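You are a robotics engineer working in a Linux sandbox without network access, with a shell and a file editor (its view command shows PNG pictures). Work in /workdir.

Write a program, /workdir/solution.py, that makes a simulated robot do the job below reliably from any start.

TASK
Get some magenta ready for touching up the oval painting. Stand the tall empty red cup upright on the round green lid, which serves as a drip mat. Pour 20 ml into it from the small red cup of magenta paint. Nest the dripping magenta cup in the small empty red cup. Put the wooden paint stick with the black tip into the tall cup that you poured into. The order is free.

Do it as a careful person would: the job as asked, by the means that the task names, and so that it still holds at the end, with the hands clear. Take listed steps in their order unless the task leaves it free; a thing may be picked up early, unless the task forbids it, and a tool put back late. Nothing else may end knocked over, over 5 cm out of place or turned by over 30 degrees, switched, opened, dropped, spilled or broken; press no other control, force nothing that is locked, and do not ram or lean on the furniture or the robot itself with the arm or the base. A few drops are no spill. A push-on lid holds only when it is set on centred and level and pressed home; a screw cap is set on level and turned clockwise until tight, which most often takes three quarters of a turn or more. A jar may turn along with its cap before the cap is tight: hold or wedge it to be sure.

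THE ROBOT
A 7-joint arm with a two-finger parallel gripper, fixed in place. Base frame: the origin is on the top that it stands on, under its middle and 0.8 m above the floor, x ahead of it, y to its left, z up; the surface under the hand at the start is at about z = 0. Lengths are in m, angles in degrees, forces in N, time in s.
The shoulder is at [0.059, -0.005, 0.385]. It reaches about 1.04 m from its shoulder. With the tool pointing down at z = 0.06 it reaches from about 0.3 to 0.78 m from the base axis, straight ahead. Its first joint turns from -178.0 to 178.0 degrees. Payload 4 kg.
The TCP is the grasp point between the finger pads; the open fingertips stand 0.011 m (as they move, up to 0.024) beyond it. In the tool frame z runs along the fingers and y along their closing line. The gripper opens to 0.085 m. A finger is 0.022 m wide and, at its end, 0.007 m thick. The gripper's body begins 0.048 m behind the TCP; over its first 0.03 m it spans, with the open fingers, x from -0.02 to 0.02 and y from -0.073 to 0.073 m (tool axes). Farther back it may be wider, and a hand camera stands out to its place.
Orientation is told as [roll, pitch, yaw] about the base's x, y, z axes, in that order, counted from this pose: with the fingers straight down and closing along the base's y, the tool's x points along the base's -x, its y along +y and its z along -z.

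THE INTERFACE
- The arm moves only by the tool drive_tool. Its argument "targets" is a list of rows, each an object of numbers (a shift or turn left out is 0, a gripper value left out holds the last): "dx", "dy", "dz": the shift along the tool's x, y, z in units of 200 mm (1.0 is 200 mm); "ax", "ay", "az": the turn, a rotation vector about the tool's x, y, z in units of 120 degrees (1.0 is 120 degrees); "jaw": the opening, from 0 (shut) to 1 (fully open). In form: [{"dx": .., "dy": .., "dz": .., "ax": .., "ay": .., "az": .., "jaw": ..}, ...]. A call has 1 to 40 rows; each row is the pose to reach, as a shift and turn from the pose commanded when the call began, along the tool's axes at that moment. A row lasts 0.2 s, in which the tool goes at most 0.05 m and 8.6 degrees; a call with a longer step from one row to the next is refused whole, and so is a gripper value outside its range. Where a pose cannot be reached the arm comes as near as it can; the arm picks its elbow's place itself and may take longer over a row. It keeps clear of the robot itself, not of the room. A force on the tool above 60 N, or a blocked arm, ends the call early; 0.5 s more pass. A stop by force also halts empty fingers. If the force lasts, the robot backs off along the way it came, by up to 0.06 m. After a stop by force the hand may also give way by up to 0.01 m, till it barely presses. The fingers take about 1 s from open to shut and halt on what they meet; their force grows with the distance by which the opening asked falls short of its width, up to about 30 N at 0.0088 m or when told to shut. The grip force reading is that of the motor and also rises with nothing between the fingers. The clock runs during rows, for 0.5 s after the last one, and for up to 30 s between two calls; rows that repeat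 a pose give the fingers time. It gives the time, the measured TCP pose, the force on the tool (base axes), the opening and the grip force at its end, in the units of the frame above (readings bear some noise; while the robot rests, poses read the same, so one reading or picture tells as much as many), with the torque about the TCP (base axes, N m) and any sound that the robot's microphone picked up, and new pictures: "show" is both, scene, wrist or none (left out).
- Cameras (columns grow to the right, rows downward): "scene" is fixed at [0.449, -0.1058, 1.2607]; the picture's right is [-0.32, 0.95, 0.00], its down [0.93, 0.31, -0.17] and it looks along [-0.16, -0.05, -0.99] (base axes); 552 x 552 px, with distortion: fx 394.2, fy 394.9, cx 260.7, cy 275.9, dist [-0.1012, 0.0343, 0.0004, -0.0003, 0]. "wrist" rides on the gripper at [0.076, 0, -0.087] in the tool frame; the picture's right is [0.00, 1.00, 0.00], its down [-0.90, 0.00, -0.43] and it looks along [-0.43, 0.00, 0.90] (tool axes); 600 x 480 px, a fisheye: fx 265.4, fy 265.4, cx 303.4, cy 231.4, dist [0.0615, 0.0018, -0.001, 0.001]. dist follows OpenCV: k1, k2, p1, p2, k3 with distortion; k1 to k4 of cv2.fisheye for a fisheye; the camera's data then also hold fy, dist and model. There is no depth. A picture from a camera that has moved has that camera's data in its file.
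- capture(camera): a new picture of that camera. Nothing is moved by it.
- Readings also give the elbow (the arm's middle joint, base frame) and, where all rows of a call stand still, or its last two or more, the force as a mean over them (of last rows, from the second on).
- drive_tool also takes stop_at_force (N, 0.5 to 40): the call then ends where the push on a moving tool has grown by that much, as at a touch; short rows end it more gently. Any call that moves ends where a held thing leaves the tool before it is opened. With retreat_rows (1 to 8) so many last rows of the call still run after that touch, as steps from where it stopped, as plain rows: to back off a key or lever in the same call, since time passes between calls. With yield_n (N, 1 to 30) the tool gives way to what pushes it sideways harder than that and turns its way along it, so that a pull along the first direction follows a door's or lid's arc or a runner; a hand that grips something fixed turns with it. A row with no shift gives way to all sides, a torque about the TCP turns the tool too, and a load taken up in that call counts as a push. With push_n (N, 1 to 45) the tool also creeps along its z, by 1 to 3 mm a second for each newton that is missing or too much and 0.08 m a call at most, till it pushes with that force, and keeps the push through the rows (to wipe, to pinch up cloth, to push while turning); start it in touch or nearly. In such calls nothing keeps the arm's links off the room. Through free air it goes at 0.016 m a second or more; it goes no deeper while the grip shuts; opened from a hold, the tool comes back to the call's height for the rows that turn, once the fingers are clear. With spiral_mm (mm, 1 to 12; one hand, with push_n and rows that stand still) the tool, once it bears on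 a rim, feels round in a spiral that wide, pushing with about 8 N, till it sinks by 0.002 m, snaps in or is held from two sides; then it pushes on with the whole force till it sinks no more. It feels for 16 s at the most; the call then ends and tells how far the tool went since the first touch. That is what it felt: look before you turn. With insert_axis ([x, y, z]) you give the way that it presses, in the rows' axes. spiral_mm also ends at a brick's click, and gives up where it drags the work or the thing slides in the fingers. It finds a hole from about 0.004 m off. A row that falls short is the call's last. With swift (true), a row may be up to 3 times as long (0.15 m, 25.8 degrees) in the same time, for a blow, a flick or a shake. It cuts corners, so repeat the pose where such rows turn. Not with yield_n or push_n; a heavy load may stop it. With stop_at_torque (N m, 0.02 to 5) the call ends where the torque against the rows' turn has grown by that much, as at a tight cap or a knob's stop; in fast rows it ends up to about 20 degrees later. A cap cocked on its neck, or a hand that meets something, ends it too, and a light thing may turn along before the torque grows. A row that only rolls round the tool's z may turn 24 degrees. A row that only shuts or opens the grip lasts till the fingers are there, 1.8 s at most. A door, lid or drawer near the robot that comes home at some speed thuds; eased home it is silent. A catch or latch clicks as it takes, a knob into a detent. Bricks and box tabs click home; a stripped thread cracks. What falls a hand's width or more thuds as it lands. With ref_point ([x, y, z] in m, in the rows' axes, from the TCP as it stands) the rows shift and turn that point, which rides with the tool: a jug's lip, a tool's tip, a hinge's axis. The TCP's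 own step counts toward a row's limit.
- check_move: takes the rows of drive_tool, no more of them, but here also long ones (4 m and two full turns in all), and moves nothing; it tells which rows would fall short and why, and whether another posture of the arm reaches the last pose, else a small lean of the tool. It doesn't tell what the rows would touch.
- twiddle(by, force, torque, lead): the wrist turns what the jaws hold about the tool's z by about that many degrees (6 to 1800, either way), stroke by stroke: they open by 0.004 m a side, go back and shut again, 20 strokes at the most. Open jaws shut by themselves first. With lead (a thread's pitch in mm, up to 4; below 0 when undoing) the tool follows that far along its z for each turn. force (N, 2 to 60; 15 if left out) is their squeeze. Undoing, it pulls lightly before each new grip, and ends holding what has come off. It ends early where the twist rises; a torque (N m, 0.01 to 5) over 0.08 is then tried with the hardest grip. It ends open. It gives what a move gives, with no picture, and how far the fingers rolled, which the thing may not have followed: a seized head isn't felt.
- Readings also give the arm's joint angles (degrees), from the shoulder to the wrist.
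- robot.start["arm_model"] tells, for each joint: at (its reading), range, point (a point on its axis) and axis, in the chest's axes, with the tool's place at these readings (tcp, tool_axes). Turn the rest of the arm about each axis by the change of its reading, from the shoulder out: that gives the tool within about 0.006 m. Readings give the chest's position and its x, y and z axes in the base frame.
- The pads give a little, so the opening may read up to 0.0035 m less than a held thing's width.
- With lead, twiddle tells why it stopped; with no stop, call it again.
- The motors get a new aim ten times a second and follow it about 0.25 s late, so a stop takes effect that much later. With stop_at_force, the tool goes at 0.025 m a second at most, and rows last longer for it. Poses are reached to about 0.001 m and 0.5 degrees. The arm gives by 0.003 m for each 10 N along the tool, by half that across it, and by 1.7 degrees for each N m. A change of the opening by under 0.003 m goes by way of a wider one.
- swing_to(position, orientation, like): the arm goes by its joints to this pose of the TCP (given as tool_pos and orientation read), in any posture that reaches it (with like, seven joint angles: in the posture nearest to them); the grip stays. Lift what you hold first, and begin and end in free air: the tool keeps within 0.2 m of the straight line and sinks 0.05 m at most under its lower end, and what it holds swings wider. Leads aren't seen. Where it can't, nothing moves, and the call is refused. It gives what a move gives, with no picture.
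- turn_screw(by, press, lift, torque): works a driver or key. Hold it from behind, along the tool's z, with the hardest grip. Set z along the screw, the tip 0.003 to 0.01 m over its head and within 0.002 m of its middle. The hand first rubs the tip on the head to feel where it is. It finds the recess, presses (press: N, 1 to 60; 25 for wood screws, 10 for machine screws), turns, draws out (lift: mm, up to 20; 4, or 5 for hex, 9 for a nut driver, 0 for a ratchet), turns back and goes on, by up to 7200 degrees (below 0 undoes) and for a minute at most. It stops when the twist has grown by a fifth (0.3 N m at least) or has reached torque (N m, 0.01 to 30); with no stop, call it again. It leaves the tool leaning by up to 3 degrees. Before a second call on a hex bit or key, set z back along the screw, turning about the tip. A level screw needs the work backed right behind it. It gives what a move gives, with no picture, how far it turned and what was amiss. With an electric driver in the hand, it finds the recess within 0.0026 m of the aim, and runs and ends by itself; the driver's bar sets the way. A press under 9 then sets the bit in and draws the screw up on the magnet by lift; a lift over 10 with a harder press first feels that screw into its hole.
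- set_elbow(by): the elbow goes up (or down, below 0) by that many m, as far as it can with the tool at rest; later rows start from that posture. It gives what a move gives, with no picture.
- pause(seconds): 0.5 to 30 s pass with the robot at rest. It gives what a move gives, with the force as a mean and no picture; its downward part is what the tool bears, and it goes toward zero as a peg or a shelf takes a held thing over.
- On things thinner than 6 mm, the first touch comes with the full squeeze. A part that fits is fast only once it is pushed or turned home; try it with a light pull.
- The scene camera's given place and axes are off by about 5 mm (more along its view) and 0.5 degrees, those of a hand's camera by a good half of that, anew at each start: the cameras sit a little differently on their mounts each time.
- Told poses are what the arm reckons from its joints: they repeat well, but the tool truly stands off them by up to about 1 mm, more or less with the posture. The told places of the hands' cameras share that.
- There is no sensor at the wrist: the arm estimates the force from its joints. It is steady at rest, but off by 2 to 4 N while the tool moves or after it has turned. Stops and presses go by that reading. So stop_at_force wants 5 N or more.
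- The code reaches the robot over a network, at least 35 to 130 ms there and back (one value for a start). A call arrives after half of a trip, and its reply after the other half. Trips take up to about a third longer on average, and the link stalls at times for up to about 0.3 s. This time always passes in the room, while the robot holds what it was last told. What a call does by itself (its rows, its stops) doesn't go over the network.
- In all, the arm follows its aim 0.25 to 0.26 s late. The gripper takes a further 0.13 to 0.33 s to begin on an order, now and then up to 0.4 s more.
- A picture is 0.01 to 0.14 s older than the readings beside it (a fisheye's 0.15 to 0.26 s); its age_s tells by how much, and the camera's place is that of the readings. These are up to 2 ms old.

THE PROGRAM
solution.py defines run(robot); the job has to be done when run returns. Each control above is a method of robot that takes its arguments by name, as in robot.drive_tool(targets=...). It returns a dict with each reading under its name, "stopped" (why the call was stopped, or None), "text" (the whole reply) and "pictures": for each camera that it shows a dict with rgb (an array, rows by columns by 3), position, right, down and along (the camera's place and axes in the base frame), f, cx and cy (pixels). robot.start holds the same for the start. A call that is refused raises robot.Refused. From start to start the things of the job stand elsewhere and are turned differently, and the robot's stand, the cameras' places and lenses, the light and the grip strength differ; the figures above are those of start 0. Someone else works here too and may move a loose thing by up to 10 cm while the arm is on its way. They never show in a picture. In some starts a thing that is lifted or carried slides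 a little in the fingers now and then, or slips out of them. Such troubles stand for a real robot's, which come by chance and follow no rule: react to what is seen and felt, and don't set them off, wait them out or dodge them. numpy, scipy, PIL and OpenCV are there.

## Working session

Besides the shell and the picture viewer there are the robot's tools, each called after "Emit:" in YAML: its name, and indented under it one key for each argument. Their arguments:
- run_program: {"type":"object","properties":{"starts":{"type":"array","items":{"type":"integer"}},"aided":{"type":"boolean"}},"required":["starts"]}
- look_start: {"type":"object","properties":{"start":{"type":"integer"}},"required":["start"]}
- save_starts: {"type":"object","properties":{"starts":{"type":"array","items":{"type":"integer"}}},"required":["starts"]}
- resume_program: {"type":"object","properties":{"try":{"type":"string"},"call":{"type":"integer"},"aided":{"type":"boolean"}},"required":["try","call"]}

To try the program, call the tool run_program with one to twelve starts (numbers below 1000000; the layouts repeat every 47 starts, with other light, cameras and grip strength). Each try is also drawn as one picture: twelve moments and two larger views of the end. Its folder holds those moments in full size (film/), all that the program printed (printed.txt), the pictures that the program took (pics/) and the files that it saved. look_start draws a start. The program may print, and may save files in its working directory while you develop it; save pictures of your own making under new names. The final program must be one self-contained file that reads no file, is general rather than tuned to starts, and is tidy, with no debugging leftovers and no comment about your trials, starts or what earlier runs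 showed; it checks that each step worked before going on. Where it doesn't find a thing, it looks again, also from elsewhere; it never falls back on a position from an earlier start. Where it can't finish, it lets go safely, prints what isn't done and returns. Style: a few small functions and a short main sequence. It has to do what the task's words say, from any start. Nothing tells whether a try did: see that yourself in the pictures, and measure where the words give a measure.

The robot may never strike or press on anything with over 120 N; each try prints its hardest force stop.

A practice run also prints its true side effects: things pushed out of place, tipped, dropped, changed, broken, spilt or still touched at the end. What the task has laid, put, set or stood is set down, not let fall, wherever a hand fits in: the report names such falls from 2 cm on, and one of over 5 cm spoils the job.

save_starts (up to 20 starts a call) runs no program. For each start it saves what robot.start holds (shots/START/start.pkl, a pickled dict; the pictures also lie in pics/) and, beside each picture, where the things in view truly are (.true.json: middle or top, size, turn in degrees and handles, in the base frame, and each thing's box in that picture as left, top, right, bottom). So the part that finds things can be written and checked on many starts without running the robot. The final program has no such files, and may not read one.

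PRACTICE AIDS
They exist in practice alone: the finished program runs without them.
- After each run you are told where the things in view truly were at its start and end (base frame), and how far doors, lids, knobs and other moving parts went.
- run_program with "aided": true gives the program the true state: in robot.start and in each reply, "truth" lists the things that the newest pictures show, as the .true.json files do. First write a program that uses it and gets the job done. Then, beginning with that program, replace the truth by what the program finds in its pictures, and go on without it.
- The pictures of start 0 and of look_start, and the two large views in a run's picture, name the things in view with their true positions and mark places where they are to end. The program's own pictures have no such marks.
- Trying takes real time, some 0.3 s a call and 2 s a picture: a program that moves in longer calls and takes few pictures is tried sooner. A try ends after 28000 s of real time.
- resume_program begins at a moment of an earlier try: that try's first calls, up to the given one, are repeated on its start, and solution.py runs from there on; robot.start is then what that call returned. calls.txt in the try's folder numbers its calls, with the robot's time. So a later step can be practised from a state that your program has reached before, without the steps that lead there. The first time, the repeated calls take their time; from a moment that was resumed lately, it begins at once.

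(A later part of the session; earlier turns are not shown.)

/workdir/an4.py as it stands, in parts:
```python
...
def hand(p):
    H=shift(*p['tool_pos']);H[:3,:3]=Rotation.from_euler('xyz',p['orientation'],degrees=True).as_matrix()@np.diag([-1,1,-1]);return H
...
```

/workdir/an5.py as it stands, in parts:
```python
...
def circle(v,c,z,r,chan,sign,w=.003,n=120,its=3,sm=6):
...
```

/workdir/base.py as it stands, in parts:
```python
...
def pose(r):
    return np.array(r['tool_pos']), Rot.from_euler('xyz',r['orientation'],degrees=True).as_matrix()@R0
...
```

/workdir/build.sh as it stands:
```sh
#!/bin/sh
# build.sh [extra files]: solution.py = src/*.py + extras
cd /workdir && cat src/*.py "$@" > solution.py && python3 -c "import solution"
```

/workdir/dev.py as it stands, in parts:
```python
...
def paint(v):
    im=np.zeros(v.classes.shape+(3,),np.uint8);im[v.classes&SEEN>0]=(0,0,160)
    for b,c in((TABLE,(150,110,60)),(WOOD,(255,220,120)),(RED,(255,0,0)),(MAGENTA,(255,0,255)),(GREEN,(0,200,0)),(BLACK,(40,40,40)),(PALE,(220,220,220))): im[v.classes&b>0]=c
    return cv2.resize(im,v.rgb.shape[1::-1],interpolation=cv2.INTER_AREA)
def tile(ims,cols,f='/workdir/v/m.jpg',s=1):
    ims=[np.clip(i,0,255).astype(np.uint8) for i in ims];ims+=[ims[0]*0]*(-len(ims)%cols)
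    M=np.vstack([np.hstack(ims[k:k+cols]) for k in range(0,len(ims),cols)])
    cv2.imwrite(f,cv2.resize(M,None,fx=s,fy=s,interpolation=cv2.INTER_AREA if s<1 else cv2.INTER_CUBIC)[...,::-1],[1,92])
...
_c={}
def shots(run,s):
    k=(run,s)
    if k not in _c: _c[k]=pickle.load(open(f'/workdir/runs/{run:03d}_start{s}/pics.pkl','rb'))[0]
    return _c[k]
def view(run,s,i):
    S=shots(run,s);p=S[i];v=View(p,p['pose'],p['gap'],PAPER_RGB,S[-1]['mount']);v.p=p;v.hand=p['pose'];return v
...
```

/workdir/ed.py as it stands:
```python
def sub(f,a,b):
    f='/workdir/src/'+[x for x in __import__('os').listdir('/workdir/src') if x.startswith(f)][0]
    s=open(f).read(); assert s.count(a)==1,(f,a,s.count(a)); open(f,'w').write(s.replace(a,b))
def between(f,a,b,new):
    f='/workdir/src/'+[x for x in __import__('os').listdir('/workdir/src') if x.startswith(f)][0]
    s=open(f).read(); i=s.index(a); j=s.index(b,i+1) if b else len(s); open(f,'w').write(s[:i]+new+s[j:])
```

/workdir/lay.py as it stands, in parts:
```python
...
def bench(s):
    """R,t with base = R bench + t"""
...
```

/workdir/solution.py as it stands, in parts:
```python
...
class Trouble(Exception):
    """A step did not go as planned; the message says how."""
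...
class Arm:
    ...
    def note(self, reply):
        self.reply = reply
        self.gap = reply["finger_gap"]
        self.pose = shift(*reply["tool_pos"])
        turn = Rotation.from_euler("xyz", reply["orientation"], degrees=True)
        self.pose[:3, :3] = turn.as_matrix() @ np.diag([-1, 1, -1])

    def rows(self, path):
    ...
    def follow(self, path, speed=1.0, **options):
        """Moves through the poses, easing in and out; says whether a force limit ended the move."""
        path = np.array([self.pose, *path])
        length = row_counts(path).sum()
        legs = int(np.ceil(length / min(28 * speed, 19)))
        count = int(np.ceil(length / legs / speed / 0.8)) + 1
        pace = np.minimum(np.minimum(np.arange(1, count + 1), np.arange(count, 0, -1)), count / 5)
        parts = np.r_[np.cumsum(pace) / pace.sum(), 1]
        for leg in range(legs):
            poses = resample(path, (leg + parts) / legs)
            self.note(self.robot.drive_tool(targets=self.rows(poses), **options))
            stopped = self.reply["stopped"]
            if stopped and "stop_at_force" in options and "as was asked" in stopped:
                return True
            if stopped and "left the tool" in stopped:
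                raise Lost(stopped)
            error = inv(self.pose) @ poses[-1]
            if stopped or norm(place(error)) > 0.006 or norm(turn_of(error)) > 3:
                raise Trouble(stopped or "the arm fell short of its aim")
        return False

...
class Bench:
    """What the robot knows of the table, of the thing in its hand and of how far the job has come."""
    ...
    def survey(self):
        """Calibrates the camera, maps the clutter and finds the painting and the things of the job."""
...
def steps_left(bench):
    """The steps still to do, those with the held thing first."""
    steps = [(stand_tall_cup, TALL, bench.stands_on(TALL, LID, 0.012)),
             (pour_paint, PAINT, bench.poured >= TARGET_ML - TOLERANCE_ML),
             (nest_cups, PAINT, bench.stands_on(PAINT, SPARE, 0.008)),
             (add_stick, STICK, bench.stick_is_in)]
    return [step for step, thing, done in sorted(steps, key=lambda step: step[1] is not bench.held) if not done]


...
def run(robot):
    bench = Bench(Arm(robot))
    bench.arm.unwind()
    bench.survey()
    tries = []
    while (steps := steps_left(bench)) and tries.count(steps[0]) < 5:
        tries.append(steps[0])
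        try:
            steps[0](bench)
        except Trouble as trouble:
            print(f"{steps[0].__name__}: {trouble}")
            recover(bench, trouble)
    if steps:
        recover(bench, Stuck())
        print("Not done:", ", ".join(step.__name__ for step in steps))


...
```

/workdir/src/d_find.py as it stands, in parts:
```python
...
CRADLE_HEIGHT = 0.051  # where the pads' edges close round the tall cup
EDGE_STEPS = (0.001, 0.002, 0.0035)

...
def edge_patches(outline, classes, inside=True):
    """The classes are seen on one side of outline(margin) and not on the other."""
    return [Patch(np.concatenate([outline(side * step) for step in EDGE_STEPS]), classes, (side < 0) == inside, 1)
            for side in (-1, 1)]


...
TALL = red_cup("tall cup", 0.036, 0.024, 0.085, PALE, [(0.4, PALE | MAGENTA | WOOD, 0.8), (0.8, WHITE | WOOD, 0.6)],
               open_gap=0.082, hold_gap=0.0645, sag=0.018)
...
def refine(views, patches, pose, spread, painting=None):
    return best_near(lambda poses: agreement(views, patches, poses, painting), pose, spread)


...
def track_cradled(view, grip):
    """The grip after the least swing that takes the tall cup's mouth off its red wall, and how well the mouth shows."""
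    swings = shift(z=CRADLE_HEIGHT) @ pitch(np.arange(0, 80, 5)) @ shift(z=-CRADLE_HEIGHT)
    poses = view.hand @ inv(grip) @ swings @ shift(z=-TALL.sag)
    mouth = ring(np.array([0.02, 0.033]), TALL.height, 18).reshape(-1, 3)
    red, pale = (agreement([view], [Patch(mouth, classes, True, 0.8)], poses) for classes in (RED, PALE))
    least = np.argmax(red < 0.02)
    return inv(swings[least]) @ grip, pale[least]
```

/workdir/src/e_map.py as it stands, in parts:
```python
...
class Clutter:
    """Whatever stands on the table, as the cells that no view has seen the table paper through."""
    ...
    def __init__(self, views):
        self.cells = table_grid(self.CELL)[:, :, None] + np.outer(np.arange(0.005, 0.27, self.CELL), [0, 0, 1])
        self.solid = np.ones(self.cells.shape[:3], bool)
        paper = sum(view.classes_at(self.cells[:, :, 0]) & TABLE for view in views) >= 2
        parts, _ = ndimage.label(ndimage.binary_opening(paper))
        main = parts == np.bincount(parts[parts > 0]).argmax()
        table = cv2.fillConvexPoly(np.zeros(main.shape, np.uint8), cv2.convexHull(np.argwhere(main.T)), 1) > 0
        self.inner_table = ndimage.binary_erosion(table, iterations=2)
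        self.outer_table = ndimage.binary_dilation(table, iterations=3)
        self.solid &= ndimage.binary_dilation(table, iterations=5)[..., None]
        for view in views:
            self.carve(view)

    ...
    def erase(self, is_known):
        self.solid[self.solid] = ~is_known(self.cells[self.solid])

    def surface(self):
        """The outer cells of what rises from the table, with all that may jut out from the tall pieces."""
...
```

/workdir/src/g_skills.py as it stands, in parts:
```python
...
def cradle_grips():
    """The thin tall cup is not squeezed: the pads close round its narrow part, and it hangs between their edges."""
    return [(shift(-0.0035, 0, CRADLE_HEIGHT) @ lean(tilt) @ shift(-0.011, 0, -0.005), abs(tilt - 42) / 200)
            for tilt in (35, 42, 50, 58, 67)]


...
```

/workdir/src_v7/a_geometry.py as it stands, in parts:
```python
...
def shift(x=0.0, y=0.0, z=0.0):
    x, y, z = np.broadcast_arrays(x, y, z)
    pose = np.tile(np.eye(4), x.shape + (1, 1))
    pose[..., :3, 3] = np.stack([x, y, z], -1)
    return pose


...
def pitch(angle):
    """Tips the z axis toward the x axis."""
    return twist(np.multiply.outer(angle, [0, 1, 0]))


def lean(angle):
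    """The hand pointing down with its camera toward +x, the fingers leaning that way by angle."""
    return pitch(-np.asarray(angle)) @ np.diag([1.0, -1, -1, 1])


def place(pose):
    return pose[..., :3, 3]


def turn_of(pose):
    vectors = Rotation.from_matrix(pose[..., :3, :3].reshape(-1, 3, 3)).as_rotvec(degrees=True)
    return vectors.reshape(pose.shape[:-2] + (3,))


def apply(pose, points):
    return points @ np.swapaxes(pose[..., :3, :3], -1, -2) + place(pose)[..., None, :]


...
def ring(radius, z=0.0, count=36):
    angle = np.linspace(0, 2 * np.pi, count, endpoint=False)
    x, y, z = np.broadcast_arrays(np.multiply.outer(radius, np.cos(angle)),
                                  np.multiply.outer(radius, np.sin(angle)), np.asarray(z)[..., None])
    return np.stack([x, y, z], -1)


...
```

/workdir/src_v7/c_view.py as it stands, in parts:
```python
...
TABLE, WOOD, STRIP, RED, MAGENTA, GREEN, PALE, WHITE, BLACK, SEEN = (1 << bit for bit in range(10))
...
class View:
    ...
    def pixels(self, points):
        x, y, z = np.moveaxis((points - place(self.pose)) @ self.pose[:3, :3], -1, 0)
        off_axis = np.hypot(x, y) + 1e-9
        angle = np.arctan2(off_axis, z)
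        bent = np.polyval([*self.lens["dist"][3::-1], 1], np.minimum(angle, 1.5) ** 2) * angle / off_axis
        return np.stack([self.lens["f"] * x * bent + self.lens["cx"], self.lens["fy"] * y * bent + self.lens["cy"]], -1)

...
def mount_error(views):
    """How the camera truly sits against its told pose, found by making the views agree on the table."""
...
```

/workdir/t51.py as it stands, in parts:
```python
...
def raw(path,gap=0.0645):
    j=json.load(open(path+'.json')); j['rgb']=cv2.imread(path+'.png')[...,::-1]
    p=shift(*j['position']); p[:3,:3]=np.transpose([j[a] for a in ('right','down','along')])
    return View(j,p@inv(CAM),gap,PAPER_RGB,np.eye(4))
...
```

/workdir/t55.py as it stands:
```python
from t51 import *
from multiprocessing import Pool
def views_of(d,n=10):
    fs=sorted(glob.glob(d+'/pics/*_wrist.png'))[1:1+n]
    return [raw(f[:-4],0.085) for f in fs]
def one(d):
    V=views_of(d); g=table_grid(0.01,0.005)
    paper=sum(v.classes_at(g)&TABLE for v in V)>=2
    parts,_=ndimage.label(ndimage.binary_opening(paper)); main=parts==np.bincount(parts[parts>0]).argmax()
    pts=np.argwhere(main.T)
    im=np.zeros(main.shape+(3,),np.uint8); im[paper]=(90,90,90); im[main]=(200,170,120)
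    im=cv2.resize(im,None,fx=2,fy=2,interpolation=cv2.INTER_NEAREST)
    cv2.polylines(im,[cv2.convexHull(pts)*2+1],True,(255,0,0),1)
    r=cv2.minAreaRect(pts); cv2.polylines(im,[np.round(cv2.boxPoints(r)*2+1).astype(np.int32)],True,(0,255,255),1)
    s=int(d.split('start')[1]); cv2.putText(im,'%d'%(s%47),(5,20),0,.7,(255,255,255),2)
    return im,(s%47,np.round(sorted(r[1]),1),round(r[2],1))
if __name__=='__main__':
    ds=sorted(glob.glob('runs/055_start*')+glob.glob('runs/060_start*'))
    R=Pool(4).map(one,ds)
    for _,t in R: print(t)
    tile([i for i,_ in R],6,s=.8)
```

View /workdir/v/m.jpg

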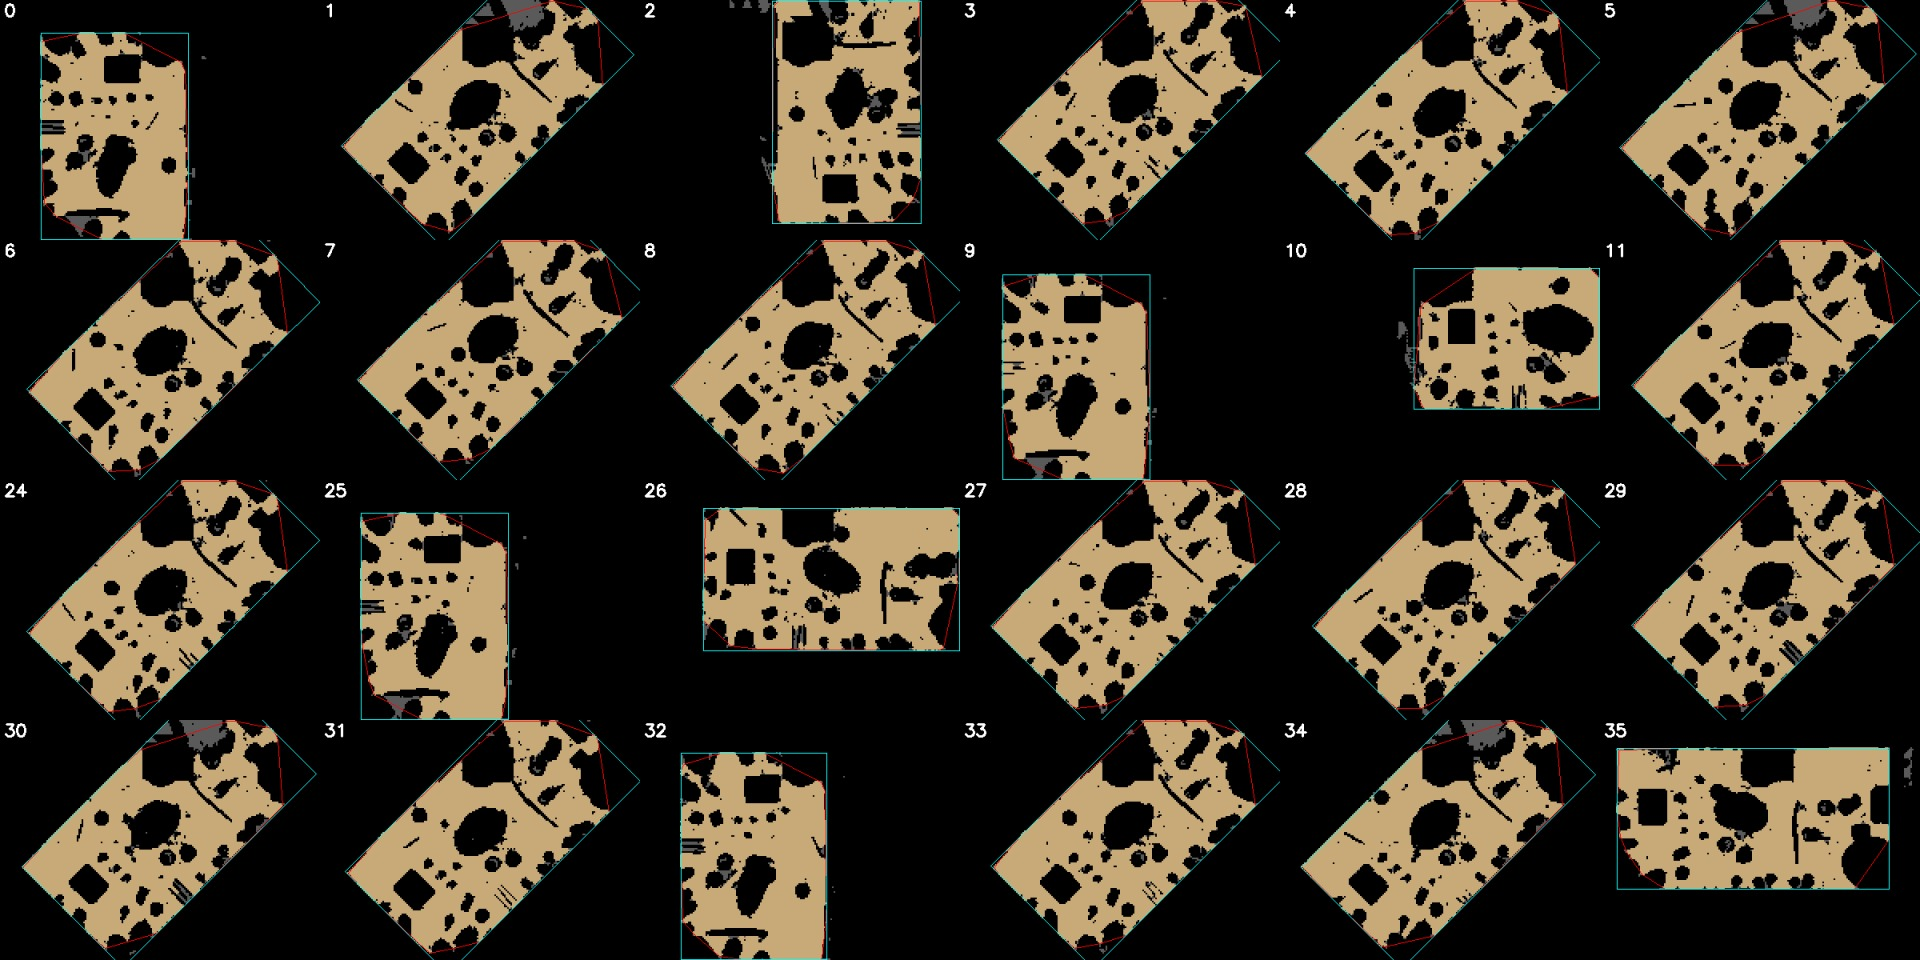

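```bash
cd /workdir && cp -r src src_v8 && PYTHONPATH=. python3 - <<'EOF'
from ed import *
sub('e','''        table = cv2.fillConvexPoly(np.zeros(main.shape, np.uint8), cv2.convexHull(np.argwhere(main.T)), 1) > 0
''','''        corners = cv2.boxPoints(cv2.minAreaRect(np.argwhere(main.T)))  # things may hide the table's corners
        table = cv2.fillConvexPoly(np.zeros(main.shape, np.uint8), corners.round().astype(np.int32), 1) > 0
''')
EOF
cat > t56.py <<'EOF'
from t55 import *
old={}; exec(compile(''.join(open(f).read() for f in sorted(glob.glob('/workdir/src_v8/*.py'))),'old','exec'),old)
def hmap(c):
    c.erase(over_stand); s=c.surface(); h=np.zeros(c.solid.shape[:2]); ij=np.round((s[:,:2]-c.cells[0,0,0,:2])/0.01).astype(int)
    np.maximum.at(h,tuple(ij.T),s[:,2]); return h
def one(d):
    fs=sorted(glob.glob(d+'/pics/*_wrist.png'))[1:]
    V=views_of(d,10); m=mount_error(V)
    for v in V: v.pose=v.pose@m
    a,b=old['Clutter'](V),Clutter(V); ha,hb=hmap(a),hmap(b)
    im=np.zeros(ha.shape+(3,),np.uint8); im[b.inner_table]=(60,45,20)
    im[ha>0]=(60+700*ha[ha>0])[:,None]; k=hb>ha+0.015; im[k]=np.c_[90+600*hb[k],0*hb[k],0*hb[k]]
    k=ha>hb+0.015; im[k]=(0,0,255)
    im=cv2.resize(im,None,fx=2,fy=2,interpolation=cv2.INTER_NEAREST)
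    s=int(d.split('start')[1]); cv2.putText(im,'%d'%(s%47),(5,20),0,.7,(255,255,255),2); cv2.circle(im,(200,72),4,(0,255,0),-1)
    return im
if __name__=='__main__':
    ds=['runs/055_start%d'%s for s in (517,518,519,520,522,526,527)]+['runs/060_start%d'%s for s in (542,543,547,549,552)]
    tile(Pool(2).map(one,ds),4,s=1.1)
EOF
time python3 t56.py
```

```text
real	0m52.722s
user	1m28.317s
sys	0m14.110s
```

View /workdir/v/m.jpg

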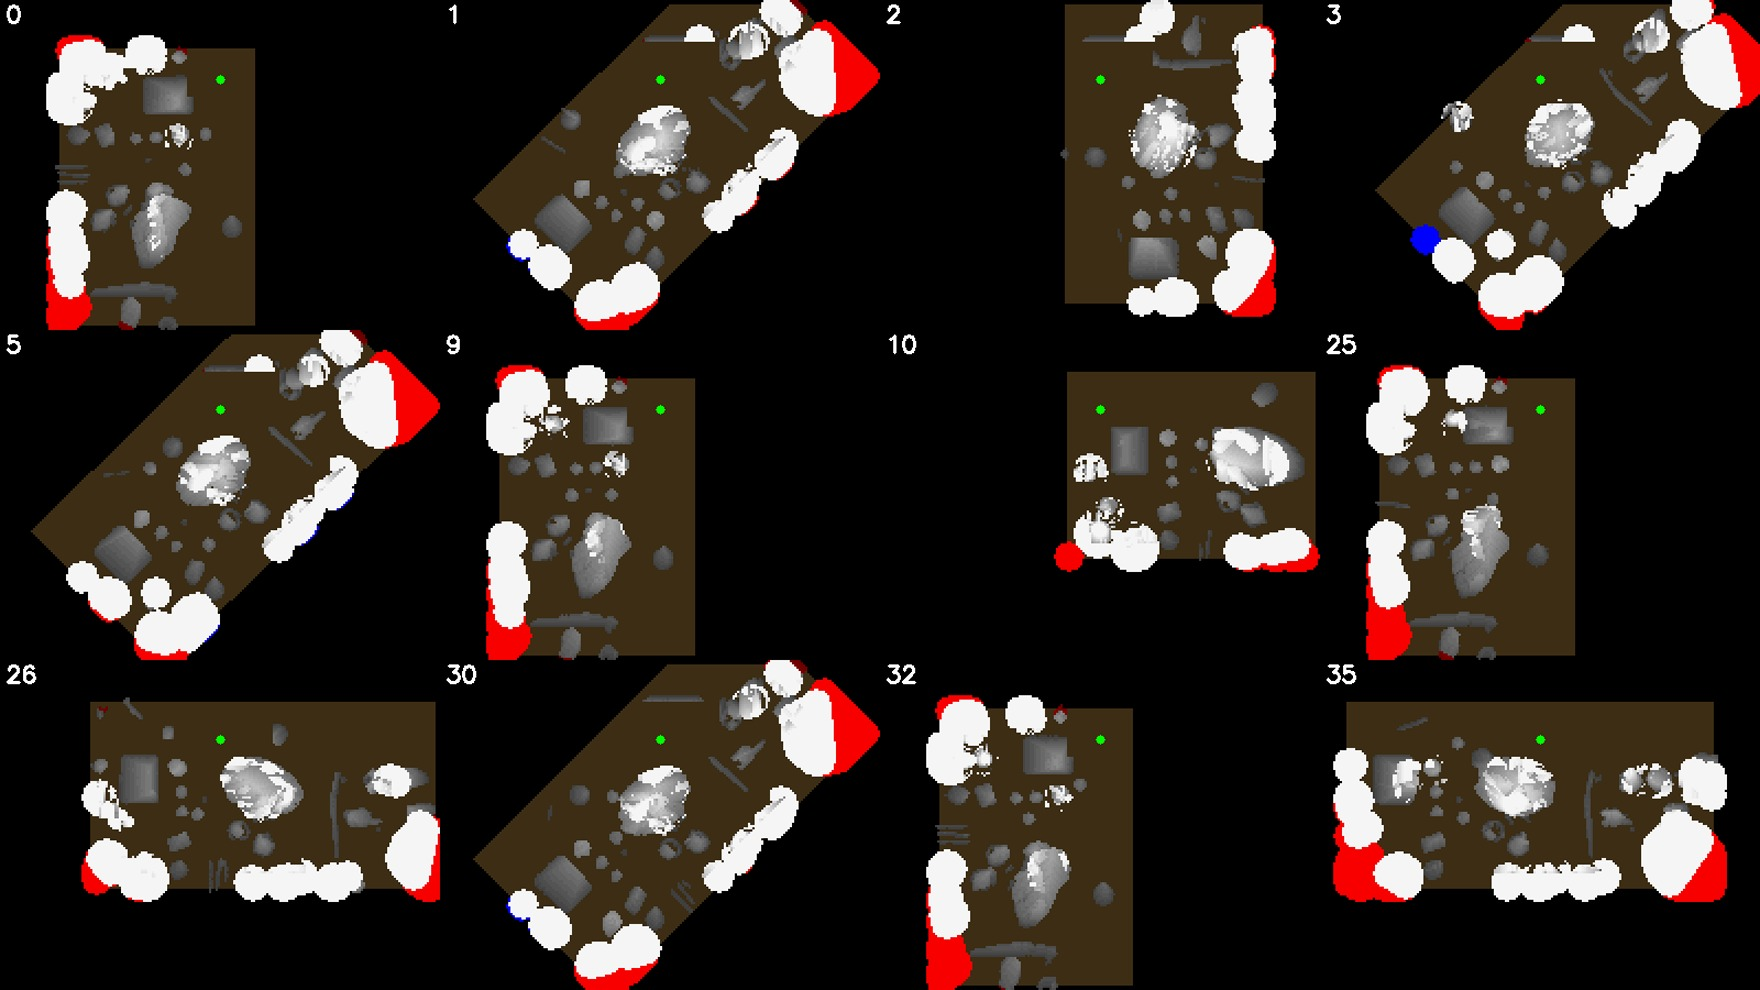

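```bash
cd /workdir && python3 t54.py && cp v/m.jpg v/slices.jpg && cat > t57.py <<'EOF'
from t51 import *
v=raw('runs/060_start552/pics/142_wrist',0.0653)
true=shift(0.049,-0.561,0.201)@pitch(95)@shift(z=-0.0425)
print('true grip',inv(true)@v.hand)
ims=[]
for arc_,off,k in ((slice(10,27),0.003,2),(slice(9,28),0.003,2),(slice(11,26),0.003,2),(slice(9,28),0.003,1)):
  wall=edge_patches(lambda margin: ring(0.034,TALL.height-off+k*margin)[arc_],RED)
  for t0 in (-25,-40,-55):
    t=time.time()
    pose,score=refine([v],wall,v.hand@inv(shift(z=0.06)@lean(t0)),[0.008,0,0.008,0,15,0])
    e=inv(true)@pose
    print(arc_,k,t0,'%.2f'%score,np.round(place(e)*1e3,1),np.round(turn_of(e),1),'%.2fs'%(time.time()-t))
  a=v.rgb.copy()
  for P,c in ((true,(0,255,0)),(pose,(0,0,255))):
    for p in v.pixels(apply(P,ring(0.034,0.082))): cv2.circle(a,tuple(np.round(p).astype(int).tolist()),1,c,-1)
  ims.append(a[150:450,150:450])
tile(ims[:2]+[paint(v)[150:450,150:450]],3,s=1.8)
EOF
python3 t57.py
```

```text
[0.   0.06 0.  ]
true grip [[-0.817 -0.004  0.577 -0.011]
 [ 0.005 -1.    -0.     0.003]
 [ 0.577  0.003  0.817  0.057]
 [ 0.     0.     0.     1.   ]]
slice(10, 27, None) 2 -25 0.71 [-16.9   3.2 109.9] [  -0.4 -157.2    0.1] 0.04s
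slice(10, 27, None) 2 -40 0.81 [-19.4   3.3 109.7] [  -0.4 -162.8    0.2] 0.04s
slice(10, 27, None) 2 -55 0.81 [-22.5   3.3 109.9] [  -0.4 -165.2    0.2] 0.03s
slice(9, 28, None) 2 -25 0.81 [-17.2   3.2 109.4] [  -0.4 -161.     0.2] 0.04s
slice(9, 28, None) 2 -40 0.81 [-21.3   3.3 109.7] [  -0.4 -164.5    0.2] 0.04s
slice(9, 28, None) 2 -55 0.81 [-22.2   3.3 109.4] [  -0.4 -165.1    0.2] 0.04s
slice(11, 26, None) 2 -25 0.77 [ 20.2   3.1 103. ] [  -0.4 -172.2    0.2] 0.03s
slice(11, 26, None) 2 -40 0.81 [-28.    3.3 109.1] [  -0.4 -166.9    0.2] 0.03s
slice(11, 26, None) 2 -55 0.81 [-26.8   3.3 109.1] [  -0.4 -168.4    0.2] 0.02s
slice(9, 28, None) 1 -25 0.75 [-11.4   3.2 109.6] [  -0.4 -158.5    0.1] 0.02s
slice(9, 28, None) 1 -40 0.75 [-25.4   3.3 108.7] [  -0.4 -167.1    0.2] 0.02s
slice(9, 28, None) 1 -55 0.75 [-25.3   3.3 108.8] [  -0.4 -166.9    0.2] 0.02s
```

View /workdir/v/m.jpg

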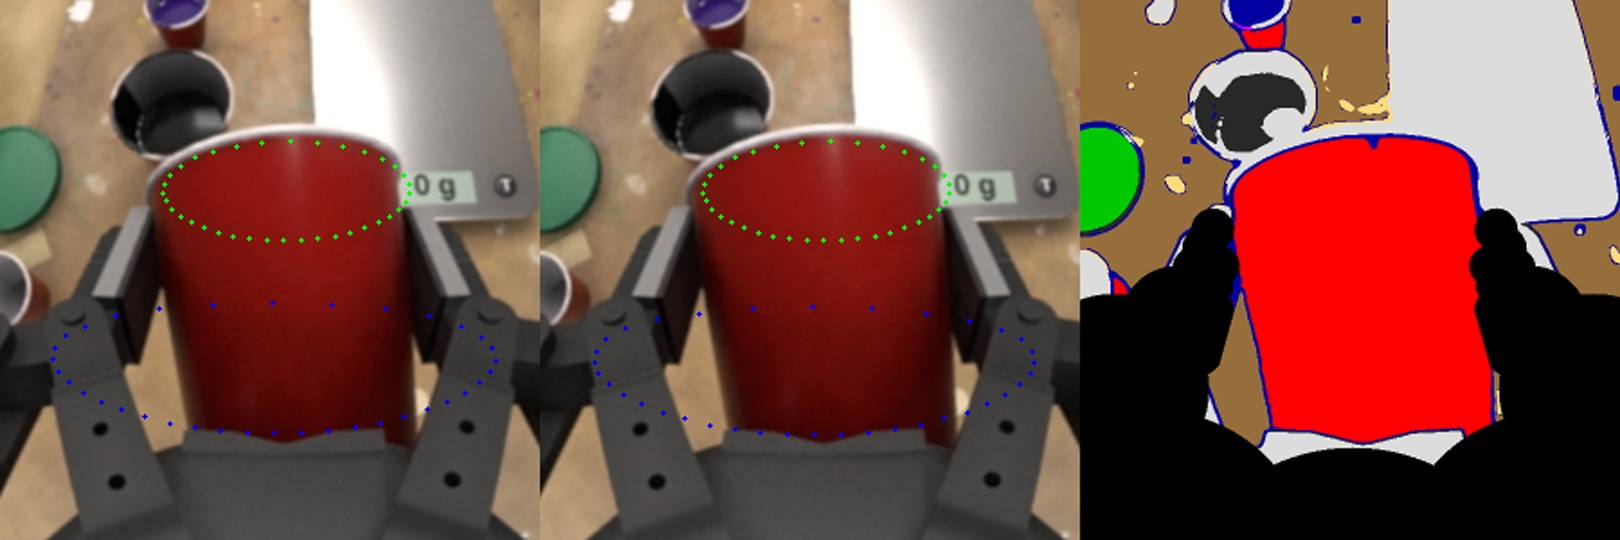

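View /workdir/v/slices.jpg

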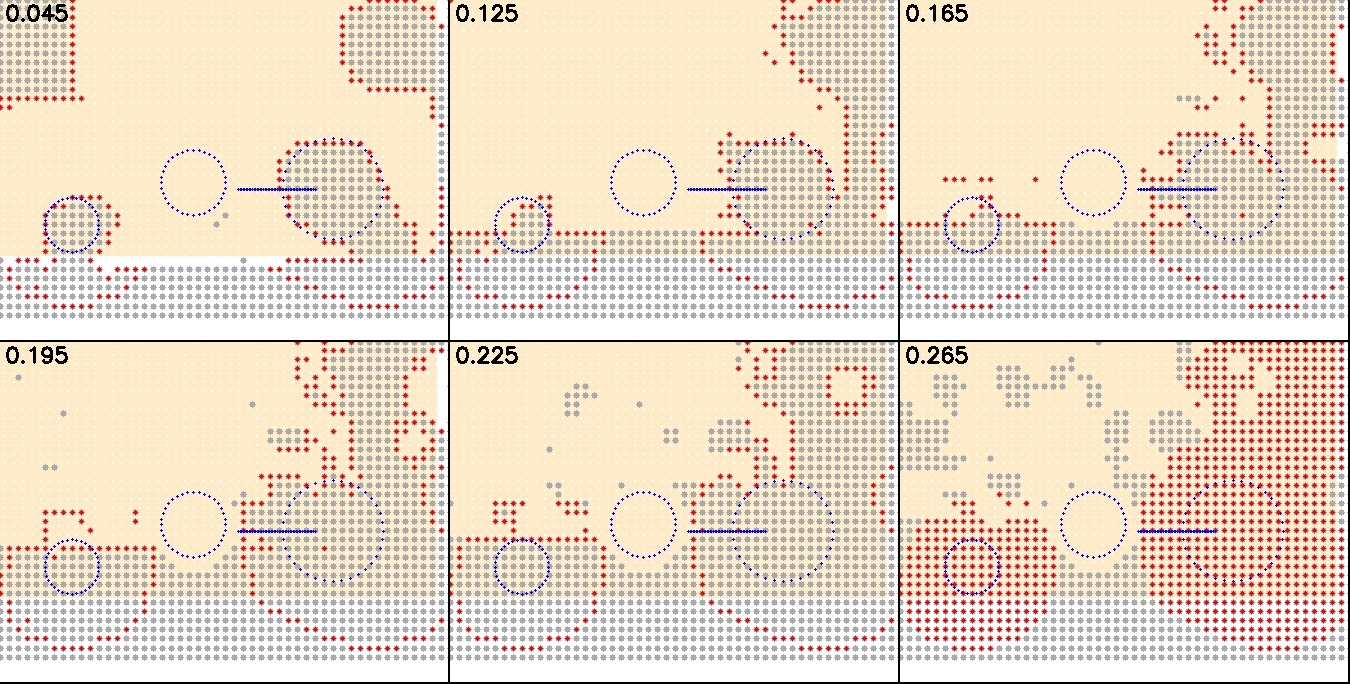

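```bash
cd /workdir && PYTHONPATH=. python3 - <<'EOF'
from ed import *
sub('d','''    """The grip after the least swing that takes the tall cup's mouth off its red wall, and how well the mouth shows."""
''','''    """The grip after the least swing that takes the tall cup's mouth off its red wall, and how well the cup shows.

    The swing counts only as far as the hand can lean to make up for it.
    """
''')
sub('d','''    return inv(swings[least]) @ grip, pale[least]
''','''    grips = inv(swings[:least + 1]) @ grip
    return grips[grips[:, 2, 2] < -np.cos(np.radians(FLATTEST_LEAN))][-1], max(red[least], pale[least])
''')
sub('d','''EDGE_STEPS =''','''FLATTEST_LEAN = 73
EDGE_STEPS =''')
EOF
cat > t58.py <<'EOF'
from t51 import *
import dev
def show(tag,v,grip):
    g,s=track_cradled(v,grip); print(tag,'lean %.0f -> %.0f'%tuple(np.degrees(np.arccos(-x[2,2])) for x in (grip,g)),'%.2f'%s)
for p in ('060_start552/pics/137_wrist','060_start552/pics/142_wrist','060_start552/pics/154_wrist'): show(p,raw('runs/'+p),cradle_grips()[2][0])
for p in ['055_start517/pics/071_wrist','055_start517/pics/077_wrist']+['057_start517/pics/%03d_wrist'%i for i in (73,76,78,80,82,85,87,89)]: show(p,raw('runs/'+p),cradle_grips()[1][0])
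for run in (54,58,59):
    for d in sorted(glob.glob('runs/%03d_start*'%run)):
        s=int(d.split('start')[1])
        for i,p in enumerate(shots(run,s)):
            if p['held']=='tall cup': show('%d %d %d'%(run,s,i),view(run,s,i),p['grip'])
        dev._c.clear()
EOF
python3 t58.py | awk '{printf "%s | ", $0} NR%3==0 {print ""}'
```

```text
060_start552/pics/137_wrist lean 50 -> 50 1.00 | 060_start552/pics/142_wrist lean 50 -> 50 0.62 | 060_start552/pics/154_wrist lean 50 -> 70 0.00 | 
055_start517/pics/071_wrist lean 42 -> 42 1.00 | 055_start517/pics/077_wrist lean 42 -> 72 1.00 | 057_start517/pics/073_wrist lean 42 -> 42 1.00 | 
057_start517/pics/076_wrist lean 42 -> 42 1.00 | 057_start517/pics/078_wrist lean 42 -> 72 1.00 | 057_start517/pics/080_wrist lean 42 -> 72 1.00 | 
057_start517/pics/082_wrist lean 42 -> 72 1.00 | 057_start517/pics/085_wrist lean 42 -> 72 1.00 | 057_start517/pics/087_wrist lean 42 -> 72 1.00 | 
057_start517/pics/089_wrist lean 42 -> 72 1.00 | 54 20 17 lean 42 -> 42 1.00 | 54 20 18 lean 42 -> 42 1.00 | 
54 29 17 lean 42 -> 42 1.00 | 54 29 18 lean 42 -> 42 1.00 | 54 33 17 lean 42 -> 42 1.00 | 
54 33 18 lean 42 -> 42 1.00 | 54 45 17 lean 35 -> 35 1.00 | 54 45 18 lean 35 -> 35 1.00 | 
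54 46 23 lean 50 -> 50 1.00 | 54 46 24 lean 50 -> 50 1.00 | 54 91 17 lean 35 -> 35 1.00 | 
54 91 18 lean 35 -> 35 1.00 | 54 92 17 lean 35 -> 35 1.00 | 54 92 18 lean 35 -> 35 1.00 | 
58 517 17 lean 42 -> 42 1.00 | 58 517 18 lean 42 -> 42 1.00 | 58 521 17 lean 42 -> 42 1.00 | 
58 521 18 lean 42 -> 42 1.00 | 58 529 23 lean 35 -> 35 1.00 | 58 529 24 lean 35 -> 35 1.00 | 
58 530 17 lean 42 -> 42 1.00 | 58 530 18 lean 42 -> 42 1.00 | 58 531 17 lean 35 -> 35 1.00 | 
58 531 18 lean 35 -> 35 1.00 | 58 532 17 lean 42 -> 42 1.00 | 58 532 18 lean 42 -> 42 1.00 | 
58 533 17 lean 42 -> 42 1.00 | 58 533 18 lean 42 -> 42 1.00 | 58 534 23 lean 35 -> 35 1.00 | 
58 534 24 lean 35 -> 35 1.00 | 59 521 17 lean 35 -> 35 1.00 | 59 521 18 lean 35 -> 35 1.00 | 
59 530 23 lean 35 -> 35 1.00 | 59 530 24 lean 35 -> 35 1.00 | 59 535 17 lean 42 -> 42 1.00 | 
59 535 18 lean 42 -> 42 1.00 | 59 536 17 lean 42 -> 42 1.00 | 59 536 18 lean 42 -> 42 1.00 | 
59 537 17 lean 42 -> 42 1.00 | 59 537 18 lean 42 -> 42 1.00 | 59 538 23 lean 35 -> 35 1.00 | 
59 538 24 lean 35 -> 35 1.00 | 59 539 17 lean 42 -> 42 1.00 | 59 539 18 lean 42 -> 42 1.00 | 
59 540 23 lean 35 -> 35 1.00 | 59 540 24 lean 35 -> 35 1.00 | 
```

```bash
cd /workdir && PYTHONPATH=. python3 - <<'EOF'
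from ed import *
sub('d','''FLATTEST_LEAN = 73
''','''FLATTEST_LEAN = 73  # of a hand that sets a cup down
''')
sub('b','''            self.note(self.robot.drive_tool(targets=self.rows(poses), **options))
''','''            try:
                self.note(self.robot.drive_tool(targets=self.rows(poses), **options))
            except self.robot.Refused as refusal:
                raise Trouble(f"a move was refused: {refusal}") from None
''')
sub('h','''    steps = [(stand_tall_cup, TALL,''','''    steps = [(Bench.survey, None, bench.clutter is not None),
             (stand_tall_cup, TALL,''')
sub('h','''    bench.survey()
''','')
EOF
./build.sh && diff sol_060.py solution.py; awk 'length>120' solution.py | wc -l; python3 -m pyflakes solution.py 2>&1 | head; cp solution.py sol_065.py
```

```text
222c222,225
<             self.note(self.robot.drive_tool(targets=self.rows(poses), **options))
---
>             try:
>                 self.note(self.robot.drive_tool(targets=self.rows(poses), **options))
>             except self.robot.Refused as refusal:
>                 raise Trouble(f"a move was refused: {refusal}") from None
417a421
> FLATTEST_LEAN = 73  # of a hand that sets a cup down
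581c585,588
<     """The grip after the least swing that takes the tall cup's mouth off its red wall, and how well the mouth shows."""
---
>     """The grip after the least swing that takes the tall cup's mouth off its red wall, and how well the cup shows.
> 
>     The swing counts only as far as the hand can lean to make up for it.
>     """
587c594,595
<     return inv(swings[least]) @ grip, pale[least]
---
>     grips = inv(swings[:least + 1]) @ grip
>     return grips[grips[:, 2, 2] < -np.cos(np.radians(FLATTEST_LEAN))][-1], max(red[least], pale[least])
603c611,612
<         table = cv2.fillConvexPoly(np.zeros(main.shape, np.uint8), cv2.convexHull(np.argwhere(main.T)), 1) > 0
---
>         corners = cv2.boxPoints(cv2.minAreaRect(np.argwhere(main.T)))  # things may hide the table's corners
>         table = cv2.fillConvexPoly(np.zeros(main.shape, np.uint8), corners.round().astype(np.int32), 1) > 0
1313c1322,1323
<     steps = [(stand_tall_cup, TALL, bench.stands_on(TALL, LID, 0.012)),
---
>     steps = [(Bench.survey, None, bench.clutter is not None),
>              (stand_tall_cup, TALL, bench.stands_on(TALL, LID, 0.012)),
1342d1351
<     bench.survey()
0
python3.13: No module named pyflakes
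```

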